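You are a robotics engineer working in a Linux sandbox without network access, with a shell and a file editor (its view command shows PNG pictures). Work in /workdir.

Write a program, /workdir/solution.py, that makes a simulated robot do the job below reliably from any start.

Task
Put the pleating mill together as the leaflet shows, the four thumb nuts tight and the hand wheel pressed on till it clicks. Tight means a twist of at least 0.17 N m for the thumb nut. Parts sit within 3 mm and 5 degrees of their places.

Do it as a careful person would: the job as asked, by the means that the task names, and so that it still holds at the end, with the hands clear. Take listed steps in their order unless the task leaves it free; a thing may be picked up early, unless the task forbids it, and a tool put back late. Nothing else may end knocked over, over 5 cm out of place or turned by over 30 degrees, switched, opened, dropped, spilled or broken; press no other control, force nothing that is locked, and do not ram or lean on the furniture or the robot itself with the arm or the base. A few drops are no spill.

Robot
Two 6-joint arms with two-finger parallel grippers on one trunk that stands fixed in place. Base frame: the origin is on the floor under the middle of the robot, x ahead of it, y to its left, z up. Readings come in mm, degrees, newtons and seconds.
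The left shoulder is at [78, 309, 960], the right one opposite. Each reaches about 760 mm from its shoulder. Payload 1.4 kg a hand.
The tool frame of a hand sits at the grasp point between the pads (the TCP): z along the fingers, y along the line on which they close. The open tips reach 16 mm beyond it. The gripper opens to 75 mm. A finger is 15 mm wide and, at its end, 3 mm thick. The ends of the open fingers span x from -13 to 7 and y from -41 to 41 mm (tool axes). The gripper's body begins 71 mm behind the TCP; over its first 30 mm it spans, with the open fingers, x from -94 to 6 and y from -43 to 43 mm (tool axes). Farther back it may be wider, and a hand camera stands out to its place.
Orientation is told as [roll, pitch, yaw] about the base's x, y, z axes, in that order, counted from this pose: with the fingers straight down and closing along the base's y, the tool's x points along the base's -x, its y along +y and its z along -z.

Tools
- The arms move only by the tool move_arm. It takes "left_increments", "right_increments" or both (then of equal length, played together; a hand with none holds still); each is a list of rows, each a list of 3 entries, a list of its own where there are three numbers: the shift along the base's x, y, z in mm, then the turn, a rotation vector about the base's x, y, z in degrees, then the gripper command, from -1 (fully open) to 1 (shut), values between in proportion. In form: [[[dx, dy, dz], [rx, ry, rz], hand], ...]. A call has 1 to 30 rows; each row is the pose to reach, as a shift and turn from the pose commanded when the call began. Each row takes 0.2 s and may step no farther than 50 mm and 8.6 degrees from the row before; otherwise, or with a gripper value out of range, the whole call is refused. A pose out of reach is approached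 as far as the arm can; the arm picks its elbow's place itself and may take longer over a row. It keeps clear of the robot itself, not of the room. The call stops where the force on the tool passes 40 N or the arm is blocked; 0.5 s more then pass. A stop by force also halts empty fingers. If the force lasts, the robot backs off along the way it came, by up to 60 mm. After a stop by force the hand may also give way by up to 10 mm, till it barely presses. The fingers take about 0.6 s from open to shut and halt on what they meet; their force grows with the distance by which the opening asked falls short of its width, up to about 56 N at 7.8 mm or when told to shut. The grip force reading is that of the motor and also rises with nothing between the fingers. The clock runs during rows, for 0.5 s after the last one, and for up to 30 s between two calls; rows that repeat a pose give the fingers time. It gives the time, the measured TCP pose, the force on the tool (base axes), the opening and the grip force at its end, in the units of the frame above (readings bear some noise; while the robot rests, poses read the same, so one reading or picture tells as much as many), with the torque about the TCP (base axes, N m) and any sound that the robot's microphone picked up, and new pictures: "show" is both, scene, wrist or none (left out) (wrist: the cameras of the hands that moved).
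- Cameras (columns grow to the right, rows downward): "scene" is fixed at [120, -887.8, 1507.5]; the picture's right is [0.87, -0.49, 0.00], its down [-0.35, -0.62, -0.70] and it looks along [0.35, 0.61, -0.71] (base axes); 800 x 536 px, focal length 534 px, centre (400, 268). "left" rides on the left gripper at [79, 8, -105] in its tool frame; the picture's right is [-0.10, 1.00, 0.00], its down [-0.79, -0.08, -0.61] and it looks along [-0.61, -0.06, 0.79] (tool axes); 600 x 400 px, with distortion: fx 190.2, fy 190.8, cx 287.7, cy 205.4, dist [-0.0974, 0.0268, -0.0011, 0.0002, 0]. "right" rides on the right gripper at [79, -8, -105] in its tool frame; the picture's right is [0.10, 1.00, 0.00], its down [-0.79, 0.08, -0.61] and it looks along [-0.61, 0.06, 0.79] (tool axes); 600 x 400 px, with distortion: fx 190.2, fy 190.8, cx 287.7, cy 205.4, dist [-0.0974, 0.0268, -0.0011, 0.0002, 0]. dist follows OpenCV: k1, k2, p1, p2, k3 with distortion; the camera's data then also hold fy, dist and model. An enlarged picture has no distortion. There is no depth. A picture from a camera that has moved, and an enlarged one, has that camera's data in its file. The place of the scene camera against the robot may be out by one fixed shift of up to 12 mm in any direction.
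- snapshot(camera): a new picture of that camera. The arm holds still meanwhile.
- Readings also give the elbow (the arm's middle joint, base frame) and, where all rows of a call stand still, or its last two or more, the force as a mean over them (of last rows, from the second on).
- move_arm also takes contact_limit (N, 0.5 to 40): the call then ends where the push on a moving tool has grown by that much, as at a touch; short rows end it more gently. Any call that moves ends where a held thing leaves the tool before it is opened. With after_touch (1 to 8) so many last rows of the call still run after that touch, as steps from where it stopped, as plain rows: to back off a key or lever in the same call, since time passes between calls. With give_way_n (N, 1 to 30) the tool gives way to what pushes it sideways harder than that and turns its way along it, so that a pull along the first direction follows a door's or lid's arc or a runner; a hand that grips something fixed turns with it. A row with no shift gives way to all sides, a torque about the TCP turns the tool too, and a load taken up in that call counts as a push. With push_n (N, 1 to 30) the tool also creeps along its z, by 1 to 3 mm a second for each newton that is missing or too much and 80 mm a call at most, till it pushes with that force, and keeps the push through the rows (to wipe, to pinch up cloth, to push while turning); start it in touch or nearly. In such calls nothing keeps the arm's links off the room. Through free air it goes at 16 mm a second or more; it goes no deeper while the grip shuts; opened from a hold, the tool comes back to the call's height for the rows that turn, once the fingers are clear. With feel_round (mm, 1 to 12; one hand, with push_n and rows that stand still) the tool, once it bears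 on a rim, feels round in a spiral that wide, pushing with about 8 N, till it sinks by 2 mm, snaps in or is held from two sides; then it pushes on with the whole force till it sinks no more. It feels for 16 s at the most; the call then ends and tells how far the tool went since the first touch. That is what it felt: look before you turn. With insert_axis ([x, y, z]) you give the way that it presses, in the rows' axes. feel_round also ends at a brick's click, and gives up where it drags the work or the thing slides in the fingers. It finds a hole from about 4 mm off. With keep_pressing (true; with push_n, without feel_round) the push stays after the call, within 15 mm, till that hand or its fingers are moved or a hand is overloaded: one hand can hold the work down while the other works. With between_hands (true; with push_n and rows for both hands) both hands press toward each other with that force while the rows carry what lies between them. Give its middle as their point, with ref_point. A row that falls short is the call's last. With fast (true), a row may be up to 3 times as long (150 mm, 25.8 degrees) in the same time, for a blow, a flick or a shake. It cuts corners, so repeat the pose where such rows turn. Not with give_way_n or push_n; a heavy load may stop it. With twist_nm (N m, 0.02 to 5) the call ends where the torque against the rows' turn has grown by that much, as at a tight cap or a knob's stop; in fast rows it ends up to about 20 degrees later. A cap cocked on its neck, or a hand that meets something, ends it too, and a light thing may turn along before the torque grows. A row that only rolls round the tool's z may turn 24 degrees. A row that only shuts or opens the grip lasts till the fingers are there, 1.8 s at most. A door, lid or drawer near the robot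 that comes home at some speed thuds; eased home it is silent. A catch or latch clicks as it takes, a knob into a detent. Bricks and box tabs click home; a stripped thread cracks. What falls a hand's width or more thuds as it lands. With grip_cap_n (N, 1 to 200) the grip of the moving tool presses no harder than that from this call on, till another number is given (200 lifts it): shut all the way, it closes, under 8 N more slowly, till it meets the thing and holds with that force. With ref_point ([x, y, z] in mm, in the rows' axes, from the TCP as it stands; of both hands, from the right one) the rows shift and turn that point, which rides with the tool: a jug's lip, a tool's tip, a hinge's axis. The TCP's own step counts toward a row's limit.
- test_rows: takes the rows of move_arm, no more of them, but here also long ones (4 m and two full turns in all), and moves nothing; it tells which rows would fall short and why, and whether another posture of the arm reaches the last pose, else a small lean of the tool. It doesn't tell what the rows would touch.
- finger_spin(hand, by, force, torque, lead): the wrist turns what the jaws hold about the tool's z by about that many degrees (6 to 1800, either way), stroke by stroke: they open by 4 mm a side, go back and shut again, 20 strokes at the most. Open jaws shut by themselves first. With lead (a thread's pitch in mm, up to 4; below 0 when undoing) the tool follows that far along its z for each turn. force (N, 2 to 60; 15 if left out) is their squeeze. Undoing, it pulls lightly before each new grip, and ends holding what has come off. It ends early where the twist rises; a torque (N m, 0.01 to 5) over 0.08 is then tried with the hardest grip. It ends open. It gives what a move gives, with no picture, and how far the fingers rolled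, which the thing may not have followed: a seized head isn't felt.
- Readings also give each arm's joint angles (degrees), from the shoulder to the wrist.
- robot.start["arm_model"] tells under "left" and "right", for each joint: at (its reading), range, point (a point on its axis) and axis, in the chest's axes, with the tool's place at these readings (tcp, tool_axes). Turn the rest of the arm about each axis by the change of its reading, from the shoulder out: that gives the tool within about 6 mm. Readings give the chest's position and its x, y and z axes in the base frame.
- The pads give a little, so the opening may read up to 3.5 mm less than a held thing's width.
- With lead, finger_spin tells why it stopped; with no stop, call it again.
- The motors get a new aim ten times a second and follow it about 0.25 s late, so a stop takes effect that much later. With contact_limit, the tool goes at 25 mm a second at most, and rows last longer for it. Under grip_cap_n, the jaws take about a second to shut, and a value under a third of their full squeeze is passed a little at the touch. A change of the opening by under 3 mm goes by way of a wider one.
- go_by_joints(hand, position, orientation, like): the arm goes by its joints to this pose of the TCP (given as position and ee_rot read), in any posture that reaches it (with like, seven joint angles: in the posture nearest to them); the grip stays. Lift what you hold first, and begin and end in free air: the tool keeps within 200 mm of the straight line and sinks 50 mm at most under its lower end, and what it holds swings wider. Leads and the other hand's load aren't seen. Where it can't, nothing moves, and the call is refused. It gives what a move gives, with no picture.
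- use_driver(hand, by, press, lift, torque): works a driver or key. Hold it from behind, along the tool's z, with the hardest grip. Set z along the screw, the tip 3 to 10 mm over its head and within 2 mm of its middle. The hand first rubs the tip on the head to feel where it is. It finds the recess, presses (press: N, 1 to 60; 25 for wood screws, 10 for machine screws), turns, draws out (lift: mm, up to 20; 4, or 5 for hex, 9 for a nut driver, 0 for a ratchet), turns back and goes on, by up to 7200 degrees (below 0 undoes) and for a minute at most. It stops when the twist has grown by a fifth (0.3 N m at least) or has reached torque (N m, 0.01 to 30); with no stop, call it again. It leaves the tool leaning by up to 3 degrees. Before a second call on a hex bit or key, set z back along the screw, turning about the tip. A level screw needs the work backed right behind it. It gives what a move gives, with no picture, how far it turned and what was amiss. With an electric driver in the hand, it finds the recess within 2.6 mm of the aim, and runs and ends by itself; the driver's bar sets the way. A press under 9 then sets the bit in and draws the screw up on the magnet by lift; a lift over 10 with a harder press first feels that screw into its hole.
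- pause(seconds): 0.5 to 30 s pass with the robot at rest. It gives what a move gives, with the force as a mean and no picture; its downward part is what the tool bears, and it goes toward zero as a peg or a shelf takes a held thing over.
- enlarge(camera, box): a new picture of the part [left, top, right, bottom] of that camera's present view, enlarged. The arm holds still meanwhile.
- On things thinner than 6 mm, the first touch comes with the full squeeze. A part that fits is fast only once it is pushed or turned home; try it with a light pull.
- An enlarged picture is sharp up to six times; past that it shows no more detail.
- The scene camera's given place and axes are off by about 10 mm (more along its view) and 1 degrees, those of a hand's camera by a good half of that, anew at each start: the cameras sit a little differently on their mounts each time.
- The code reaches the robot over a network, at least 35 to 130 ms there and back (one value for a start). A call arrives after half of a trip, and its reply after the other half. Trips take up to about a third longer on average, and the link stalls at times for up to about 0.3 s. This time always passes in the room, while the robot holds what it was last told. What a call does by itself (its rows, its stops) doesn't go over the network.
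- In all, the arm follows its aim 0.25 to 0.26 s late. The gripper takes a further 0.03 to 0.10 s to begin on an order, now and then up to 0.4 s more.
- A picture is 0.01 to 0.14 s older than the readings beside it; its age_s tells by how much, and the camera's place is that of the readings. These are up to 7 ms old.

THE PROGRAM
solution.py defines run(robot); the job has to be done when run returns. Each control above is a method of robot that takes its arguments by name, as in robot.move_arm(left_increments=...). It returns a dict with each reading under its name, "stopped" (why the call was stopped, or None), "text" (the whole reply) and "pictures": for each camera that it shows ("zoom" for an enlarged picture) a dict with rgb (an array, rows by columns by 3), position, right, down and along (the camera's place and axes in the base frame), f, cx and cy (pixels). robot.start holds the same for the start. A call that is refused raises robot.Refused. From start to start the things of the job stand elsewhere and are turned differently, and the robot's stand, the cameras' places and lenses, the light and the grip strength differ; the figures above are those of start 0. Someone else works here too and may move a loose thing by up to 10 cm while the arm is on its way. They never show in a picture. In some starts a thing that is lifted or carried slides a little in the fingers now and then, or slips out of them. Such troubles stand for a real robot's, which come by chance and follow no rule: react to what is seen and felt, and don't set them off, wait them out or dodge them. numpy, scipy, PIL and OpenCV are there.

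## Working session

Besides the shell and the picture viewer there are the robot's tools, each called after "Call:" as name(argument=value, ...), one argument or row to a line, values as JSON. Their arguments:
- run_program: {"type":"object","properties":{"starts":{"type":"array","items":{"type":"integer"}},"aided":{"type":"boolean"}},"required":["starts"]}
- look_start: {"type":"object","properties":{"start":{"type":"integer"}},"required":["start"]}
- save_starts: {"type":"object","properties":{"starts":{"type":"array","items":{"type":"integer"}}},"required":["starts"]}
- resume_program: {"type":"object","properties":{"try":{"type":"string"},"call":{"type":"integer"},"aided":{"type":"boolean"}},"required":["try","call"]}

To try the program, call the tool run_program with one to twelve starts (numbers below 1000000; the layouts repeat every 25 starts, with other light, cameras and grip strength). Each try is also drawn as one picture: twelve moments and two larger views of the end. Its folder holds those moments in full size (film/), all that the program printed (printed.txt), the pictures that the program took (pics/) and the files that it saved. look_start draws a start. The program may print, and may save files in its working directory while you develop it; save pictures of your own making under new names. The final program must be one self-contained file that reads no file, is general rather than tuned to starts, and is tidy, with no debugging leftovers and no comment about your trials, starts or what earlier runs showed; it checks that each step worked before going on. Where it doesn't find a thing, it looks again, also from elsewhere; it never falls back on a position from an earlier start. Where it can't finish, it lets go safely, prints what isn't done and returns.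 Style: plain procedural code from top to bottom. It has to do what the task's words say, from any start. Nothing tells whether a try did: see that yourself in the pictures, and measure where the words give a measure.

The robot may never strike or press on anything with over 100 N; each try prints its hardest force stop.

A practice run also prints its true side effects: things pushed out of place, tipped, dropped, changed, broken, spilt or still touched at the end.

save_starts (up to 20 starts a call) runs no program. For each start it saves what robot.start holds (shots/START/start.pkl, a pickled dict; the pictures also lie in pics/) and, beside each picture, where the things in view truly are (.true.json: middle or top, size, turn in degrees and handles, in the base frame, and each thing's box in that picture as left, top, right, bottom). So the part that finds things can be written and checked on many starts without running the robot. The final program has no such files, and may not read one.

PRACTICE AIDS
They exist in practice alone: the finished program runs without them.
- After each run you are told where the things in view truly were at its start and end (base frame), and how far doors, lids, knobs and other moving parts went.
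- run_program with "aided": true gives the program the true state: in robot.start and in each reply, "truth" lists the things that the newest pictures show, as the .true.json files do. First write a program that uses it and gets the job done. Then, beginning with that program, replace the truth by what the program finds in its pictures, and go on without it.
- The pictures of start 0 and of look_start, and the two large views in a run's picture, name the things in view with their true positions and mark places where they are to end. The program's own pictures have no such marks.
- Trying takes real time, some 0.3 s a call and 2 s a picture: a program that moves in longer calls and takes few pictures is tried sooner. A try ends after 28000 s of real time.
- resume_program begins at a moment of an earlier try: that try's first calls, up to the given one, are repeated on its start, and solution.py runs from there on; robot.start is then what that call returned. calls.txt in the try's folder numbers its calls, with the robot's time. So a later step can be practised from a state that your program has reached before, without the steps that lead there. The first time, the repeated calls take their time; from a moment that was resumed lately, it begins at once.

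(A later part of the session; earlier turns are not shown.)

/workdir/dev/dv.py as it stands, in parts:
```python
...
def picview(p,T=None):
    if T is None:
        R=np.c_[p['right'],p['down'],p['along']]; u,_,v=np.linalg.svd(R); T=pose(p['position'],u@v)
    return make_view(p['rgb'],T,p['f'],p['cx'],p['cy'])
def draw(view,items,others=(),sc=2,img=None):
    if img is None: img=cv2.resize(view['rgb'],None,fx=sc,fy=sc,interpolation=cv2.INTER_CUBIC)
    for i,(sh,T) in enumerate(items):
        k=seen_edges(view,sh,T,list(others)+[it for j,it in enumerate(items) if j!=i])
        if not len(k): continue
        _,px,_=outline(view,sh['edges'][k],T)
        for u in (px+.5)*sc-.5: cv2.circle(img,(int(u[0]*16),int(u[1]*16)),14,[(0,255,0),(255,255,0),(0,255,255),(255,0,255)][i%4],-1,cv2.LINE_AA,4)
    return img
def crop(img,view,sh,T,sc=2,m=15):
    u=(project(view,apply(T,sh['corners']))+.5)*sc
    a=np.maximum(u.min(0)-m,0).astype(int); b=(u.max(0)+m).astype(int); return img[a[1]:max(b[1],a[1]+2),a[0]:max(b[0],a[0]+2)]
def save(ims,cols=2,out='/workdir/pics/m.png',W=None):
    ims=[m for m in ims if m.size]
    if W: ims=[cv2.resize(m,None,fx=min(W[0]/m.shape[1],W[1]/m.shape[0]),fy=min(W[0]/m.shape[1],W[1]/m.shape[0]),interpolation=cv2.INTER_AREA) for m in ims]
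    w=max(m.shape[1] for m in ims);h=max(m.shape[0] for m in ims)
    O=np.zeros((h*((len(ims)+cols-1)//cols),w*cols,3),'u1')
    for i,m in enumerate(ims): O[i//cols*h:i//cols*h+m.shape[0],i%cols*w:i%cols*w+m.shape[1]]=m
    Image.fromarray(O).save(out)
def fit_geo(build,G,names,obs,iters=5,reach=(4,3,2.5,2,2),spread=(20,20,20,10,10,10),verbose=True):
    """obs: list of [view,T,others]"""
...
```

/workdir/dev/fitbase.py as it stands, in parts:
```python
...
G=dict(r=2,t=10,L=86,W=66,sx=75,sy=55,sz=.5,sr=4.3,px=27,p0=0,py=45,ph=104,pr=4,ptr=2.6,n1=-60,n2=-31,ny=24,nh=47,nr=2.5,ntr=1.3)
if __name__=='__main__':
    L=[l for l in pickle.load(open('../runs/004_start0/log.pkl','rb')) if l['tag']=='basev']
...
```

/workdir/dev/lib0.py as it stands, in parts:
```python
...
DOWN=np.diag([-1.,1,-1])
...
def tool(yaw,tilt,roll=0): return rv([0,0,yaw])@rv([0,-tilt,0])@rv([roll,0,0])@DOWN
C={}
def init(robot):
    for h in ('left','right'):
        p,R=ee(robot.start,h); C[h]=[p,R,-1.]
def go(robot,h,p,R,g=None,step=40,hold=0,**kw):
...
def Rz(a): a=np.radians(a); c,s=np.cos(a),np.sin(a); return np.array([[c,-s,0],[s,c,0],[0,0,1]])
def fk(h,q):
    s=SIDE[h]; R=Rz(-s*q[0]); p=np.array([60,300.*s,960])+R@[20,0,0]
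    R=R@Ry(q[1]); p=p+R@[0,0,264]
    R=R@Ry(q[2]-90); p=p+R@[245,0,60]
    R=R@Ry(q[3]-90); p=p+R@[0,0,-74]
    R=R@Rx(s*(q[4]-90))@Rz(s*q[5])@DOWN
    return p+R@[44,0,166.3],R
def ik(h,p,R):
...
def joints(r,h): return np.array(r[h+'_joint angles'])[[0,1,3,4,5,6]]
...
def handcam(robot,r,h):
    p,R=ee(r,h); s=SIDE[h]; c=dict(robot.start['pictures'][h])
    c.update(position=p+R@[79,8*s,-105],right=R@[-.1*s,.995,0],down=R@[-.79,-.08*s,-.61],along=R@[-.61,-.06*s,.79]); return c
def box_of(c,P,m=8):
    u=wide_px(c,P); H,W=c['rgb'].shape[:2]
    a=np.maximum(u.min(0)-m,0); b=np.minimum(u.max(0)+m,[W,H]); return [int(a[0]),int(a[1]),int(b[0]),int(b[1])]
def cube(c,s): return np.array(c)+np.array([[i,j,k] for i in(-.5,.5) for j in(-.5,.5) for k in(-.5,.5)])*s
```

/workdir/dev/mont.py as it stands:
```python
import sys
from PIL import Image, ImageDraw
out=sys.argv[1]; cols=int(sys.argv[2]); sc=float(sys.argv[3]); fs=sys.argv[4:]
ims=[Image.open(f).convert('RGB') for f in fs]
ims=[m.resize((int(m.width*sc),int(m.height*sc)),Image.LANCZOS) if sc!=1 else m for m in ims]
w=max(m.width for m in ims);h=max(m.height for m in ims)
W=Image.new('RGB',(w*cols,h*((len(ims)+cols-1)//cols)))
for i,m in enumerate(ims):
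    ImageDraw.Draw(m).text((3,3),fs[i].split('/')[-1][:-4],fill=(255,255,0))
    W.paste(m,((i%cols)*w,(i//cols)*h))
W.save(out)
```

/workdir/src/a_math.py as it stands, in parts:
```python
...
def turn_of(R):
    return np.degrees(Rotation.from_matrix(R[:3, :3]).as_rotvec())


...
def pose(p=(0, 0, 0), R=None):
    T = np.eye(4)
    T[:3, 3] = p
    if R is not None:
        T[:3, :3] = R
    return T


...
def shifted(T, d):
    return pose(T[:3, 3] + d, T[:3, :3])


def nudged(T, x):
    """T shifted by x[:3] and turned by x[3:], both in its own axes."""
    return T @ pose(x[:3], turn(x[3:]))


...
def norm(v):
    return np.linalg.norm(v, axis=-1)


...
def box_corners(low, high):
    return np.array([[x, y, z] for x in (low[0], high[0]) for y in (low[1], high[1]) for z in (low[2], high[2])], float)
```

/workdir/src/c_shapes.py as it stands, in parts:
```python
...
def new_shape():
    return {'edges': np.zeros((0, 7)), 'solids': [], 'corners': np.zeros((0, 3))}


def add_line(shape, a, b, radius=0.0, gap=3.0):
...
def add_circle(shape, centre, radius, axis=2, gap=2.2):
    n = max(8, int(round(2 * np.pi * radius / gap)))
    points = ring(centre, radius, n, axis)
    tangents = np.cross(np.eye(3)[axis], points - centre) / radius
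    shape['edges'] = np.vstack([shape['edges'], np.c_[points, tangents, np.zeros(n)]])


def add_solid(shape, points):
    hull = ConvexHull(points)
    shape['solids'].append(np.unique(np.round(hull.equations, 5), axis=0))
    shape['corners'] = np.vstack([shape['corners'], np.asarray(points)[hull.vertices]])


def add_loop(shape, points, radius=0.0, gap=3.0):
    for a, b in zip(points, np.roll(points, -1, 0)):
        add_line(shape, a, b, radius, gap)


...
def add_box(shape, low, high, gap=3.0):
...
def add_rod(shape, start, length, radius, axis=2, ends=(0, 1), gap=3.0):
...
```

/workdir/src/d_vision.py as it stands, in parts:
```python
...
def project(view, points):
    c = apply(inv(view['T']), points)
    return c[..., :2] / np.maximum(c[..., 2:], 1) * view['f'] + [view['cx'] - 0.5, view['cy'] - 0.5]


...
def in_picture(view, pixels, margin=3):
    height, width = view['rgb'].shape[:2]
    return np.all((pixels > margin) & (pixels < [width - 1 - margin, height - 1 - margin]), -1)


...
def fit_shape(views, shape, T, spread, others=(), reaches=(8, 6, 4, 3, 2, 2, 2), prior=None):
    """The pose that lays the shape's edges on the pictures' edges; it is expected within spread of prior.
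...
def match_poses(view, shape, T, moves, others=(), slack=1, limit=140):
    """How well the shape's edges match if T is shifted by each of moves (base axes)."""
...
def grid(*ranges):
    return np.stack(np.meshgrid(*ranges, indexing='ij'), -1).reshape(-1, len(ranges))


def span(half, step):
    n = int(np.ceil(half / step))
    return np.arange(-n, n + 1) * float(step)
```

```bash
cd /workdir
cat dev/lib0.py > solution.py; cat >> solution.py <<'E'
OFF={'right':np.array([1.93,0.47,-0.37,-2.88,0.26,-3.96]),'left':np.array([-2.12,1.16,-0.13,1.11,-0.24,-4.29])}
def run(robot):
    init(robot); log=[]; T0=time.time()
    sc=robot.start['pictures']['scene']
    def tgo(h,p,R,g=None):
        q,sl,lm=ik(h,p,R)
        if sl<2 or lm<2: print('unreach',p,sl,lm); return None
        r=go(robot,h,*fk(h,q-OFF[h]),g=g,hold=1)
        if r['stopped']: print(r['stopped']); raise SystemExit
        return r
    def shot(tag,cam,r,P=None,m=8,box=None):
        if cam=='scene': c=sc
        else:
            p,R=fk(cam,joints(r,cam)+OFF[cam])
            c=handcam(robot,{cam+'_position':p,cam+'_ee_rot':Rot.from_matrix(R@DOWN).as_euler('xyz',degrees=True)},cam)
        t=time.time()
        try: z=robot.enlarge(camera=cam,box=box or box_of(c,P,m))['pictures']['zoom']
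        except robot.Refused as e: print(tag,e); return
        log.append(dict(tag=tag,cam=cam,pic=z,r={k:v for k,v in r.items() if k not in('pictures','text')}))
        print(len(log)-1,tag,cam,'%.1f'%(time.time()-t),int(z['f']),end='; ')
    h='right'
    r=go(robot,h,[400,-400,1050],tool(-20,30))
    ri,dn,al=sc['right'],sc['down'],sc['along']
    def ortho(x,z): y=np.cross(z,x); y/=np.linalg.norm(y); z=z/np.linalg.norm(z); return np.c_[np.cross(y,z),y,z]
    for tag,x,g in (('side',dn,-1),('back',al,-1),('back',al,1),('obl',dn-al*1.5,1),('obl',dn-al*1.5,-1)):
        R=ortho(x,ri); p=np.array([480,-520,1020.])
        r=tgo(h,p,R,g)
        if r is None: continue
        r=go(robot,h,*C[h][:2],hold=4)
        shot(tag,'scene',r,cube(p-ri*100,[200,200,130]),0); shot(tag,'scene',r,cube(p-ri*35,[90,90,80]),0)
    r=go(robot,h,[400,-400,1050],tool(-20,30))
    r=tgo(h,[480,-430,900],tool(0,0),-1)
    for g in (-1,-.5,0,.5,1):
        r=go(robot,h,*C[h][:2],g=g,hold=5); shot('fingers',h,r,box=[170,150,410,310]); shot('fingers',h,r,box=[90,140,490,400])
    r=go(robot,h,*C[h][:2],g=-1,hold=3)
    def view(h,tag,c,size,yaws,tilt=15,up=45):
        for yaw in yaws:
            R=tool(yaw,tilt); p=np.array(c)+[0,0,size[2]/2+up]+Rz(yaw)@[-15,0,0]
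            r=tgo(h,p,R)
            if r is not None: shot(tag,h,r,cube(c,size),10)
        go(robot,h,C[h][0]+[0,0,50],C[h][1])
    view(h,'plate',[452,-626,732],[120,120,25],[-80,-30,10])
    view(h,'tray',[523,-493,731],[75,75,22],[-70,-20,30],20)
    view(h,'wheel',[445,-323,747],[50,50,50],[-80,-30,20,70],5)
    view(h,'steel',[501,-353,743],[60,125,30],[-70,-16,60],15)
    view(h,'brass',[557,-366,745],[60,110,30],[-60,-16,50],28)
    r=tgo(h,[560,-330,900],tool(0,25))
    for yaw in (-25,10):
        r=tgo(h,[590,-310,835],tool(yaw,28))
        if r: shot('cheek',h,r,cube([667,-287,749],[75,75,60]))
    r=tgo(h,[480,-300,900],tool(0,10))
    view(h,'spring',[427,-217,730],[20,20,20],[-30,30,80],5,35)
    view(h,'nut',[402,-161,726],[35,35,14],[80,30,-20],5,35)
    r=go(robot,h,[330,-330,1000],tool(0,0))
    h='left'
    r=tgo(h,[420,250,900],tool(0,0))
    for g in (-.5,0,.5,1,-1):
        r=go(robot,h,*C[h][:2],g=g,hold=5); shot('fingers',h,r,box=[170,150,410,310])
    view(h,'bar',[405,146,726],[75,75,12],[-80,-20,30],5)
    view(h,'block',[630,142,738],[75,75,36],[-35,0],35,60)
    view(h,'guide',[538,26,728],[50,50,16],[-60,-30,0],30)
    r=tgo(h,[555,20,840],tool(-25,28)); shot('cheek',h,r,cube([637,-11,749],[75,75,60]))
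    r=tgo(h,[555,0,840],tool(0,30))
    if r: shot('cheek',h,r,cube([637,-11,749],[75,75,60]))
    r=tgo(h,[500,-50,900],tool(-40,25)); shot('base',h,r,cube([565,-165,770],[170,130,100]));shot('tips',h,r,cube([565,-165,825],[60,90,20]))
    shot('rack',h,r,cube([490,-345,735],[170,140,30]))
    pickle.dump(log,open('log.pkl','wb')); print('total',time.time()-T0)
E
```

```text
(no output)
```

Call:
run_program(
  starts=[0],
)

```text
start 0: the program ran to its end; ended at 149 s after 135 calls; force stops 0; side effects: none; picture: runs/005_start0/film.png
truly, at the start (base frame, mm): steel roller middle [501.0, -353.0, 743.0], turned -16.0 degrees; brass roller middle [557.0, -366.0, 745.0], turned -21.0 degrees; slotted cheek middle [637.0, -11.0, 749.0], turned -7.0 degrees; pressure bar middle [405.0, 146.0, 726.0], turned -106.0 degrees; side guide middle [538.0, 26.0, 728.0], turned 81.0 degrees; slotted cheek middle [667.0, -287.0, 749.0], turned -125.0 degrees; pressure bar middle [534.0, 195.0, 726.0], turned 101.0 degrees; side guide middle [496.0, -46.0, 728.0], turned 127.0 degrees; feed block middle [630.0, 142.0, 738.0], turned 72.0 degrees; catch tray middle [523.0, -493.0, 731.0], turned 77.0 degrees; top plate middle [452.0, -626.0, 732.0], turned -73.0 degrees; die spring middle [386.0, 17.0, 730.0], turned -152.0 degrees; die spring middle [403.0, 99.0, 730.0], turned -146.0 degrees; die spring middle [427.0, -217.0, 730.0], turned 162.0 degrees; die spring middle [453.0, 198.0, 730.0], turned 54.0 degrees; hand wheel middle [445.0, -323.0, 747.0], turned 91.0 degrees
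truly, at the end (base frame, mm): steel roller middle [501.0, -353.0, 743.0], turned -16.0 degrees; brass roller middle [557.0, -366.0, 745.0], turned -21.0 degrees; slotted cheek middle [637.0, -11.0, 749.0], turned -7.0 degrees; pressure bar middle [405.0, 146.0, 726.0], turned -106.0 degrees; side guide middle [538.0, 26.0, 728.0], turned 81.0 degrees; slotted cheek middle [667.0, -287.0, 749.0], turned -125.0 degrees; pressure bar middle [534.0, 195.0, 726.0], turned 101.0 degrees; side guide middle [496.0, -46.0, 728.0], turned 127.0 degrees; feed block middle [630.0, 142.0, 738.0], turned 72.0 degrees; catch tray middle [523.0, -493.0, 731.0], turned 77.0 degrees; top plate middle [452.0, -626.0, 732.0], turned -73.0 degrees; die spring middle [386.0, 17.0, 730.0], turned -152.0 degrees; die spring middle [403.0, 99.0, 730.0], turned -146.0 degrees; die spring middle [427.0, -217.0, 730.0], turned 162.0 degrees; die spring middle [453.0, 198.0, 730.0], turned 54.0 degrees; hand wheel middle [445.0, -323.0, 747.0], turned 91.0 degrees
0 side scene 2.2 1306; 1 side scene 1.3 2600; 2 back scene 1.6 1306; 3 back scene 1.3 2600; 4 back scene 1.6 1306; 5 back scene 1.3 2600; 6 obl scene 1.6 1306; 7 obl scene 1.2 2600; 8 obl scene 1.5 1306; 9 obl scene 1.1 2600; 10 fingers right 1.4 445; 11 fingers right 1.2 260; 12 fingers right 1.7 445; 13 fingers right 0.9 260; 14 fingers right 1.3 445; 15 fingers right 1.1 260; 16 fingers right 1.4 445; 17 fingers right 1.2 260; 18 fingers right 1.5 445; 19 fingers right 0.9 260; 20 plate right 1.2 426; 21 plate right 1.5 398; 22 plate right 1.2 420; 23 tray right 1.7 597; 24 tray right 1.3 655; 25 tray right 1.2 577; 26 wheel right 1.4 746; 27 wheel right 1.8 731; 28 wheel right 1.4 723; 29 wheel right 1.3 753; 30 steel right 1.4 444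; 31 steel right 1.7 624; 32 steel right 1.4 440; 33 brass right 1.7 477; 34 brass right 1.4 656; 35 brass right 1.3 477; 36 cheek right 1.2 687; 37 cheek right 1.5 743; 38 spring right 1.3 1338; 39 spring right 1.5 1293; 40 spring right 1.3 1441; 41 nut right 1.2 1188; 42 nut right 1.6 1023; 43 nut right 1.2 1100; 44 fingers left 1.4 445; 45 fingers left 1.3 445; 46 fingers left 1.2 445; 47 fingers left 1.2 445; 48 fingers left 1.3 445; 49 bar left 1.7 762; 50 bar left 1.4 628; 51 bar left 1.3 638; 52 block left 1.6 494; 53 block left 1.2 587; 54 guide left 1.3 877; 55 guide left 1.2 849; 56 guide left 1.6 947; 57 cheek left 1.2 726; 58 cheek left 1.2 779; 59 base left 1.3 464; 60 tips left 1.1 1143; 61 rack left 0.9 767; total 233.52148056030273
```

```bash
cd /workdir/dev; python3 - <<'E'
from dv import *
L=pickle.load(open('../runs/005_start0/log.pkl','rb'))
save([L[i]['pic']['rgb'] for i in (0,1,2,4,8,7)],2)
save([np.rot90(L[i]['pic']['rgb'],2) for i in (21,24,26,31,34,36,39,42,50,53,55,60)],3,'/workdir/pics/m2.png')
E
```

```text
(no output)
```

View /workdir/pics/m.png

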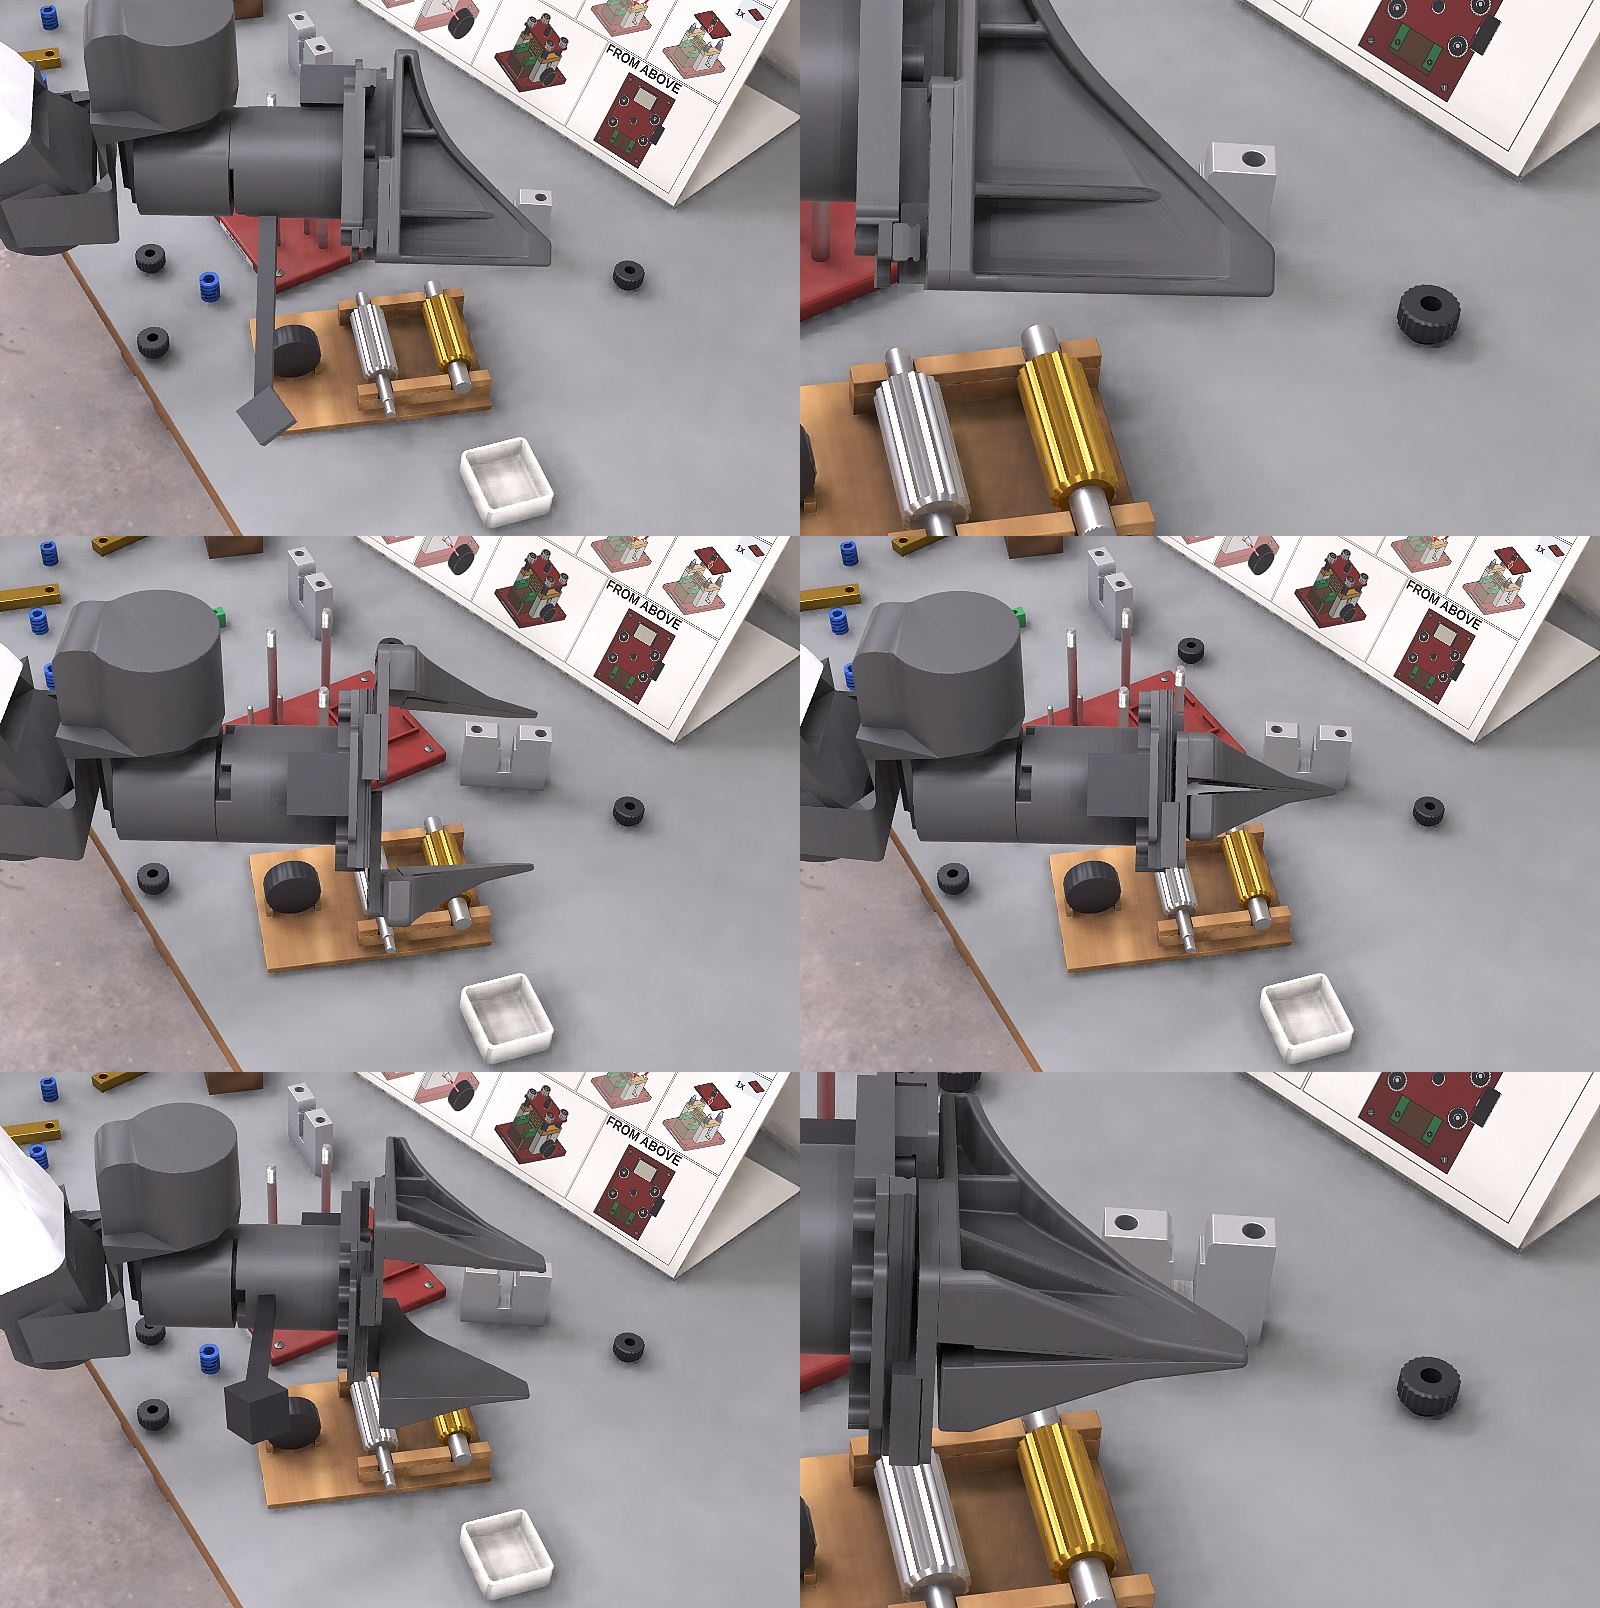

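View /workdir/pics/m2.png

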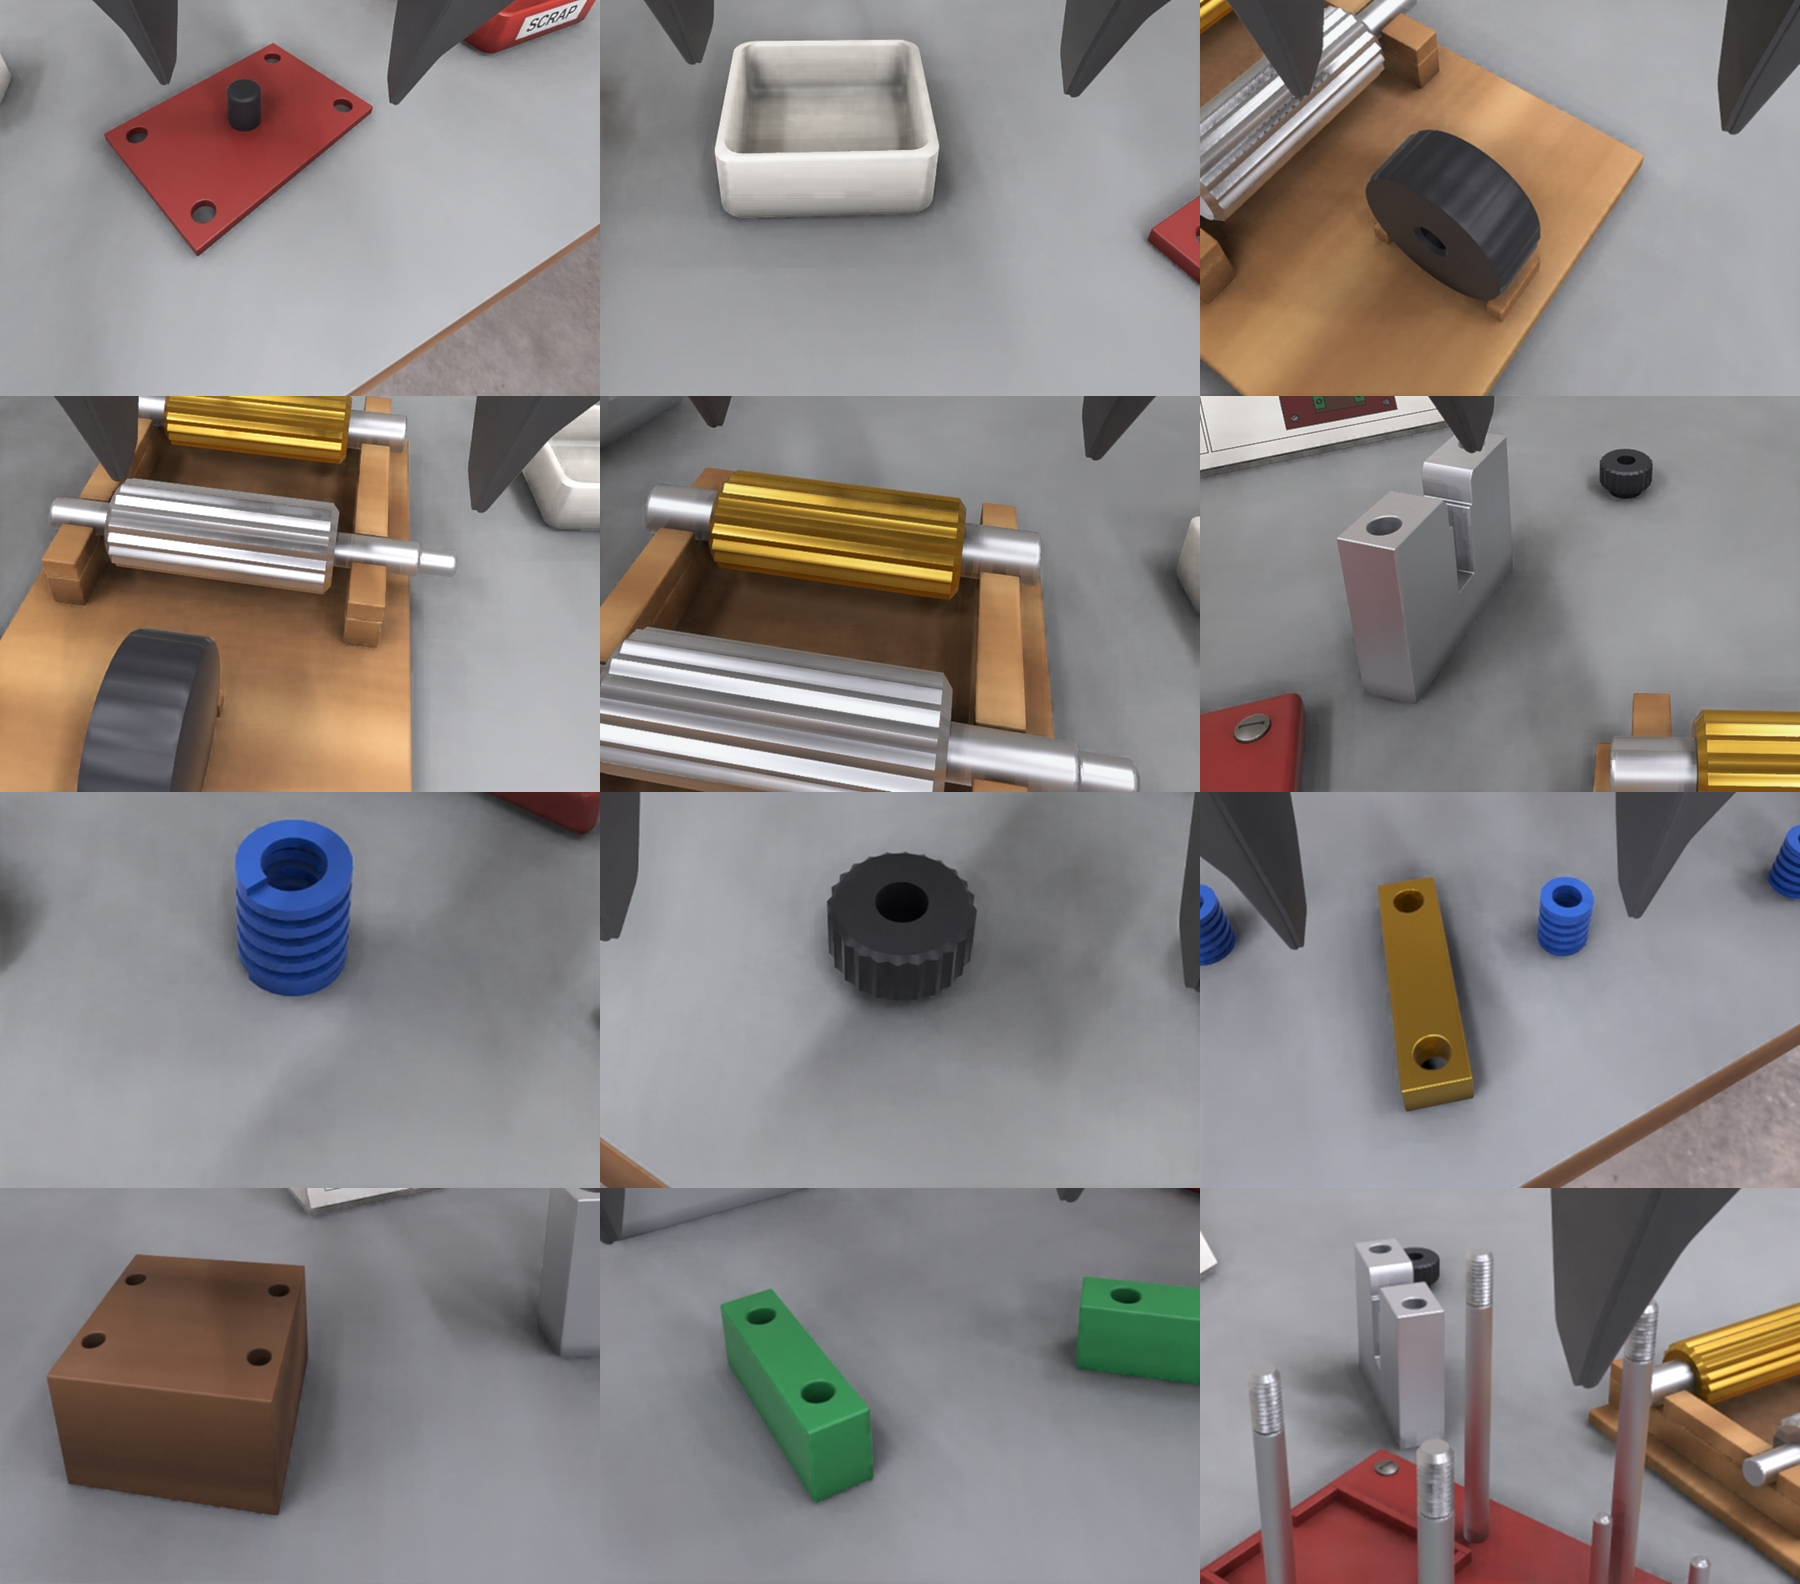

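```bash
cd /workdir/dev; cat > geo2.py <<'E'
from dv import *
import lib0
L=pickle.load(open('../runs/005_start0/log.pkl','rb'))
OFF={'right':np.array([1.93,0.47,-0.37,-2.88,0.26,-3.96]),'left':np.array([-2.12,1.16,-0.13,1.11,-0.24,-4.29])}
CAM={'right':[2.37,-0.39,1.55,0.35,-0.07,-0.45],'left':[-5.55,0.87,-9.71,0.15,-0.6,0.11]}
def FK(h,q): p,R=lib0.fk(h,q); return pose(p,R)
def tview(l):
    v=picview(l['pic']); h=l['cam']; q=lib0.joints(l['r'],h)
    v['T']=nudged(FK(h,q+OFF[h])@inv(FK(h,q))@v['T'],np.array(CAM[h])); return v
def holed(g):
    s=new_shape(); add_box(s,[-g['a'],-g['b'],0],[g['a'],g['b'],g['h']])
    for x in (g['x1'],g['x2']):
        for y in ((g['y'],-g['y']) if 'y' in g else (0,)): add_circle(s,[x,y,g['h']],g['r'])
    if 'kr' in g: add_rod(s,[0,0,g['h']],g['kh'],g['kr'],ends=(0,1))
    return s
def cheek(g):
    s=new_shape(); a,b,h=g['a'],g['b'],g['h']
    half=[(g['w1'],g['z1']),(g['w1'],g['z2']),(g['w2'],g['z2']),(g['w2'],h-g['c2']),(g['w2']+g['c'],h),(a,h),(a,0)]
    prof=np.array(half+[(-x,z) for x,z in half[::-1]])
    for y in (-b,b): add_loop(s,np.c_[prof[:,0],np.full(14,y),prof[:,1]])
    for x,z in prof: add_line(s,[x,-b,z],[x,b,z])
    add_solid(s,box_corners([-a,-b,0],[a,b,g['z1']]))
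    for k in (-1,1):
        add_solid(s,box_corners([k*g['w1'],-b,0],[k*a,b,g['z2']]))
        add_solid(s,[[k*x,y,z] for x,z in half[3:]+[(g['w2'],0)] for y in (-b,b)])
        add_circle(s,[k*g['x'],0,h],g['r'])
    return s
def tube(g):
    s=new_shape(); add_rod(s,[0,0,g['z0']],g['h']-g['z0'],g['R'],gap=1.5); add_circle(s,[0,0,g['h']],g['r'],gap=1.5)
    if 'cr' in g: add_rod(s,[0,0,0],g['z0'],g['cr'],ends=(0,),gap=1.5)
    return s
def wheel(g):
    s=new_shape(); add_rod(s,[0,-g['t'],0],2*g['t'],g['R'],axis=1); add_circle(s,[0,g['t'],0],g['r'],axis=1); return s
def roller(g):
    s=new_shape(); add_rod(s,[0,-g['L'],0],2*g['L'],g['R'],axis=1,ends=())
    for k in (-1,1): add_circle(s,[0,k*(g['L']+g['dl']),0],g['R2'],axis=1)
    add_rod(s,[0,g['L'],0],g['e1']-g['L'],g['r'],axis=1,ends=(1,),gap=2); add_rod(s,[0,-g['e2'],0],g['e2']-g['L'],g['r'],axis=1,ends=(0,),gap=2)
    if 'e3' in g: add_rod(s,[0,-g['e3'],0],g['e3']-g['e2'],g['r3'],axis=1,ends=(0,),gap=2)
    return s
def rounded(a,b,r,z,n=4):
    return np.array([[sx*(a-r)+r*np.cos(t),sy*(b-r)+r*np.sin(t),z] for k,(sx,sy) in enumerate([(1,1),(-1,1),(-1,-1),(1,-1)]) for t in (k+np.linspace(0,1,n))*np.pi/2])
def tray(g):
    s=new_shape(); top=rounded(g['a'],g['b'],g['r'],g['h']); bot=rounded(g['a']-g['d'],g['b']-g['d'],g['r'],g['z'])
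    add_loop(s,top); add_loop(s,bot); add_loop(s,rounded(g['a']-g['w'],g['b']-g['w'],g['r2'],g['h'])); add_solid(s,np.vstack([top,bot]))
    for i in (1,-1):
        for j in (1,-1): add_line(s,[i*(g['a']-g['r']-g['d']),j*(g['b']-g['r']-g['d']),3],[i*(g['a']-g['r']),j*(g['b']-g['r']),g['h']-2],g['r'])
    return s
def place(v,sh,T,yaws=(0,),R=12):
    mv=grid(span(R,1),span(R,1),[0.]); best=max(((sc.max(),k,mv[sc.argmax()]) for k in yaws for sc in [match_poses(v,sh,T@pose(R=rz(k)),mv,slack=3)]),key=lambda b:b[0])
    T=shifted(T@pose(R=rz(best[1])),best[2])
    return fit_shape([v],sh,T,np.array([5,5,2,.3,.3,3.]),reaches=(12,10,8,6,4,3))[0]
JOBS={
'bar':(holed,dict(a=35,b=9,h=12,x1=-26,x2=26,r=4.6),'b h x1 x2 r',[('bar',[405,146,720],-16)]),
'guide':(holed,dict(a=23,b=6,h=16,x1=-14,x2=14,r=3),'b h x1 x2 r',[('guide',[538,26,720],171)]),
'block':(holed,dict(a=28,b=29,h=36,x1=-14,x2=14,y=23,r=3),'a h x1 x2 y r',[('block',[630,142,720],162)]),
'plate':(holed,dict(a=37,b=54,h=5,x1=-26,x2=26,y=43,r=4.6,kr=7,kh=19),'a h x1 x2 y r kr kh',[('plate',[452,-626,720],17)]),
'cheek':(cheek,dict(a=35,b=9,h=57.5,x=26,r=4.6,w1=5.5,w2=7.3,z1=19,z2=44,c=2,c2=3),'b h x r w1 w2 z1 z2 c c2',[('cheek',[667,-287,720],-35),('cheek',[637,-11,720],83)]),
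'spring':(tube,dict(R=7.5,r=4.4,h=20,z0=0),'R r h',[('spring',[427,-217,720],0)]),
'nut':(tube,dict(R=11,r=4,h=14,z0=4,cr=7.5),'R r h z0',[('nut',[418,-172,720],0)]),
'wheel':(wheel,dict(R=20.3,t=9,r=4.3),'R r',[('wheel',[445,-323,746.5],-19)]),
'tray':(tray,dict(a=27.5,b=25,r=5,r2=3,w=2.5,h=22,d=.5,z=1),'b r r2 w h d',[('tray',[523,-493,720],77)]),
'brass':(roller,dict(L=31,dl=1,R=12.5,R2=10.5,r=6.5,e1=53,e2=53),'L dl R R2 r e2',[('brass',[557,-366,745],-19)]),
'steel':(roller,dict(L=31,dl=1,R=12.5,R2=10.5,r=5,e1=53,e2=57,e3=68,r3=4),'L dl R R2 r e2 e3 r3',[('steel',[503,-346,743],-19)]),
}
if __name__=='__main__':
  ims=[]
  for name in sys.argv[1:]:
    build,G,names,insts=JOBS[name]; sh=build(G); obs=[]
    for tag,p,yaw in insts:
        for l in L:
            if l['tag']!=tag: continue
            v=tview(l); T=pose(p,rz(yaw))
            if not in_picture(v,project(v,T[:3,3]+[0,0,10]),-20): continue
            T=place(v,sh,T,(-4,0,4),25 if name=='nut' else 12); obs.append([v,T,[]])
    print(name,len(obs)); G=fit_geo(build,G,names.split(),obs,iters=14,reach=(10,8,8,6,6,5,4,4,3),spread=(20,20,1 if name in('spring','nut') else 10,.3,.3,5))
    sh=build(G)
    for v,T,_ in obs: print('   ',T[:3,3],turn_of(T))
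    for v,T,_ in obs[-2:]: ims.append(crop(draw(v,[(sh,T)]),v,sh,T))
  save(ims,4,W=(400,330))
E
python3 geo2.py bar guide block plate cheek spring nut wheel tray brass steel
```

```text
bar 3
share 0.733 {'b': 8.87, 'h': 11.47, 'x1': -26.2, 'x2': 26.21, 'r': 4.77}
share 0.802 {'b': 8.9, 'h': 11.46, 'x1': -26.13, 'x2': 26.14, 'r': 4.74}
    [402.56 157.14 719.53] [  0.65  -0.59 -14.29]
    [402.28 159.   720.58] [  0.28   0.48 -14.5 ]
    [402.53 158.38 720.3 ] [  0.41   0.42 -14.51]
guide 3
share 0.314 {'b': 5.82, 'h': 15.21, 'x1': -14.2, 'x2': 13.91, 'r': 2.95}
share 0.338 {'b': 5.84, 'h': 15.23, 'x1': -14.15, 'x2': 13.9, 'r': 2.93}
    [535.98  32.78 720.84] [  0.16   0.22 172.78]
    [537.82  28.6  718.14] [ -0.23   0.35 172.96]
    [534.56  39.9  720.7 ] [  0.73  -0.31 173.14]
block 2
share 0.265 {'a': 28.26, 'h': 35.49, 'x1': -13.97, 'x2': 14.49, 'y': 23.12, 'r': 3.05}
share 0.282 {'a': 28.07, 'h': 34.68, 'x1': -12.64, 'x2': 15.72, 'y': 22.8, 'r': 3.27}
    [623.67 157.02 718.08] [  0.9    0.11 163.58]
    [622.55 155.99 718.69] [  0.91  -1.12 164.1 ]
plate 3
share 0.208 {'a': 36.79, 'h': 3.58, 'x1': -26.81, 'x2': 25.03, 'y': 42.98, 'r': 4.64, 'kr': 7.13, 'kh': 18.31}
share 0.259 {'a': 36.86, 'h': 4.16, 'x1': -28.19, 'x2': 24.0, 'y': 43.73, 'r': 4.58, 'kr': 7.14, 'kh': 14.18}
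    [ 461.05 -620.89  721.48] [-0.59  0.31 19.21]
    [ 466.92 -618.53  722.58] [-0.76  0.43 18.9 ]
    [ 467.4  -620.53  721.74] [-0.64 -0.22 18.98]
cheek 4
share 0.222 {'b': 8.94, 'h': 57.02, 'x': 26.04, 'r': 4.54, 'w1': 5.89, 'w2': 7.08, 'z1': 18.26, 'z2': 44.0, 'c': 2.46, 'c2': 3.0}
share 0.248 {'b': 8.84, 'h': 57.2, 'x': 26.03, 'r': 4.52, 'w1': 5.56, 'w2': 6.77, 'z1': 18.98, 'z2': 44.56, 'c': 2.9, 'c2': 2.12}
    [ 664.19 -283.19  723.19] [ -0.97   0.09 -33.15]
    [ 680.25 -270.    719.45] [  0.18  -0.34 -33.42]
    [636.35   0.92 720.43] [-0.62 -1.02 85.27]
    [635.9  -23.07 717.31] [-0.53  2.27 83.31]
spring 3
share 0.481 {'R': 7.83, 'r': 4.53, 'h': 19.85}
share 0.529 {'R': 7.68, 'r': 4.37, 'h': 19.37}
    [ 435.04 -205.11  721.88] [ 0.02 -0.39 -4.  ]
    [ 432.99 -208.9   726.21] [ 0.8  -0.83 -4.  ]
    [ 436.36 -210.88  725.58] [ 1.2  -0.03 -0.  ]
nut 3
share 0.212 {'R': 11.92, 'r': 4.41, 'h': 16.27, 'z0': 5.86}
share 0.387 {'R': 11.82, 'r': 4.0, 'h': 15.99, 'z0': 7.22}
    [ 406.37 -159.11  725.06] [-0.24  0.33 -4.  ]
    [ 403.46 -157.32  724.61] [0.02 0.26 0.  ]
    [ 403.86 -152.86  722.78] [-0.11  0.25 -0.  ]
wheel 4
share 0.504 {'R': 20.3, 'r': 5.03}
share 0.622 {'R': 21.51, 'r': 5.31}
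    [ 460.06 -314.63  739.45] [ -0.3    0.05 -18.82]
    [ 460.06 -311.52  743.48] [  0.92  -0.15 -17.97]
    [ 462.05 -309.63  740.47] [  0.19  -0.03 -18.47]
    [ 459.7  -308.52  740.14] [  0.38  -0.06 -18.39]
tray 3
share 0.333 {'b': 25.02, 'r': 4.27, 'r2': 3.88, 'w': 1.99, 'h': 21.14, 'd': -0.25}
share 0.589 {'b': 23.87, 'r': 2.26, 'r2': 4.38, 'w': -0.01, 'h': 23.33, 'd': -0.42}
    [ 535.21 -482.92  713.06] [-0.17 -0.69 79.54]
    [ 542.25 -481.49  718.59] [ 0.31  0.79 79.01]
    [ 545.27 -480.52  716.03] [-1.48  1.61 77.9 ]
brass 3
share 0.315 {'L': 31.13, 'dl': 1.13, 'R': 12.72, 'R2': 10.03, 'r': 6.45, 'e2': 51.59}
share 0.472 {'L': 31.39, 'dl': 1.39, 'R': 12.89, 'R2': 10.39, 'r': 6.69, 'e2': 51.94}
    [ 575.18 -357.26  736.94] [  0.31  -0.06 -20.28]
    [ 573.26 -358.28  742.17] [  0.02  -0.   -18.39]
    [ 569.12 -357.53  747.54] [ -0.94   0.16 -19.3 ]
steel 3
share 0.311 {'L': 31.31, 'dl': 1.31, 'R': 12.53, 'R2': 10.11, 'r': 4.78, 'e2': 57.0, 'e3': 67.4, 'r3': 3.46}
share 0.446 {'L': 31.24, 'dl': 1.24, 'R': 12.32, 'R2': 10.68, 'r': 4.61, 'e2': 55.87, 'e3': 66.28, 'r3': 3.68}
    [ 514.51 -341.46  745.14] [  0.26  -0.04 -18.26]
    [ 515.82 -334.08  742.45] [ -1.02   0.14 -18.02]
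    [ 516.95 -337.97  745.69] [ -0.49   0.08 -19.72]
```

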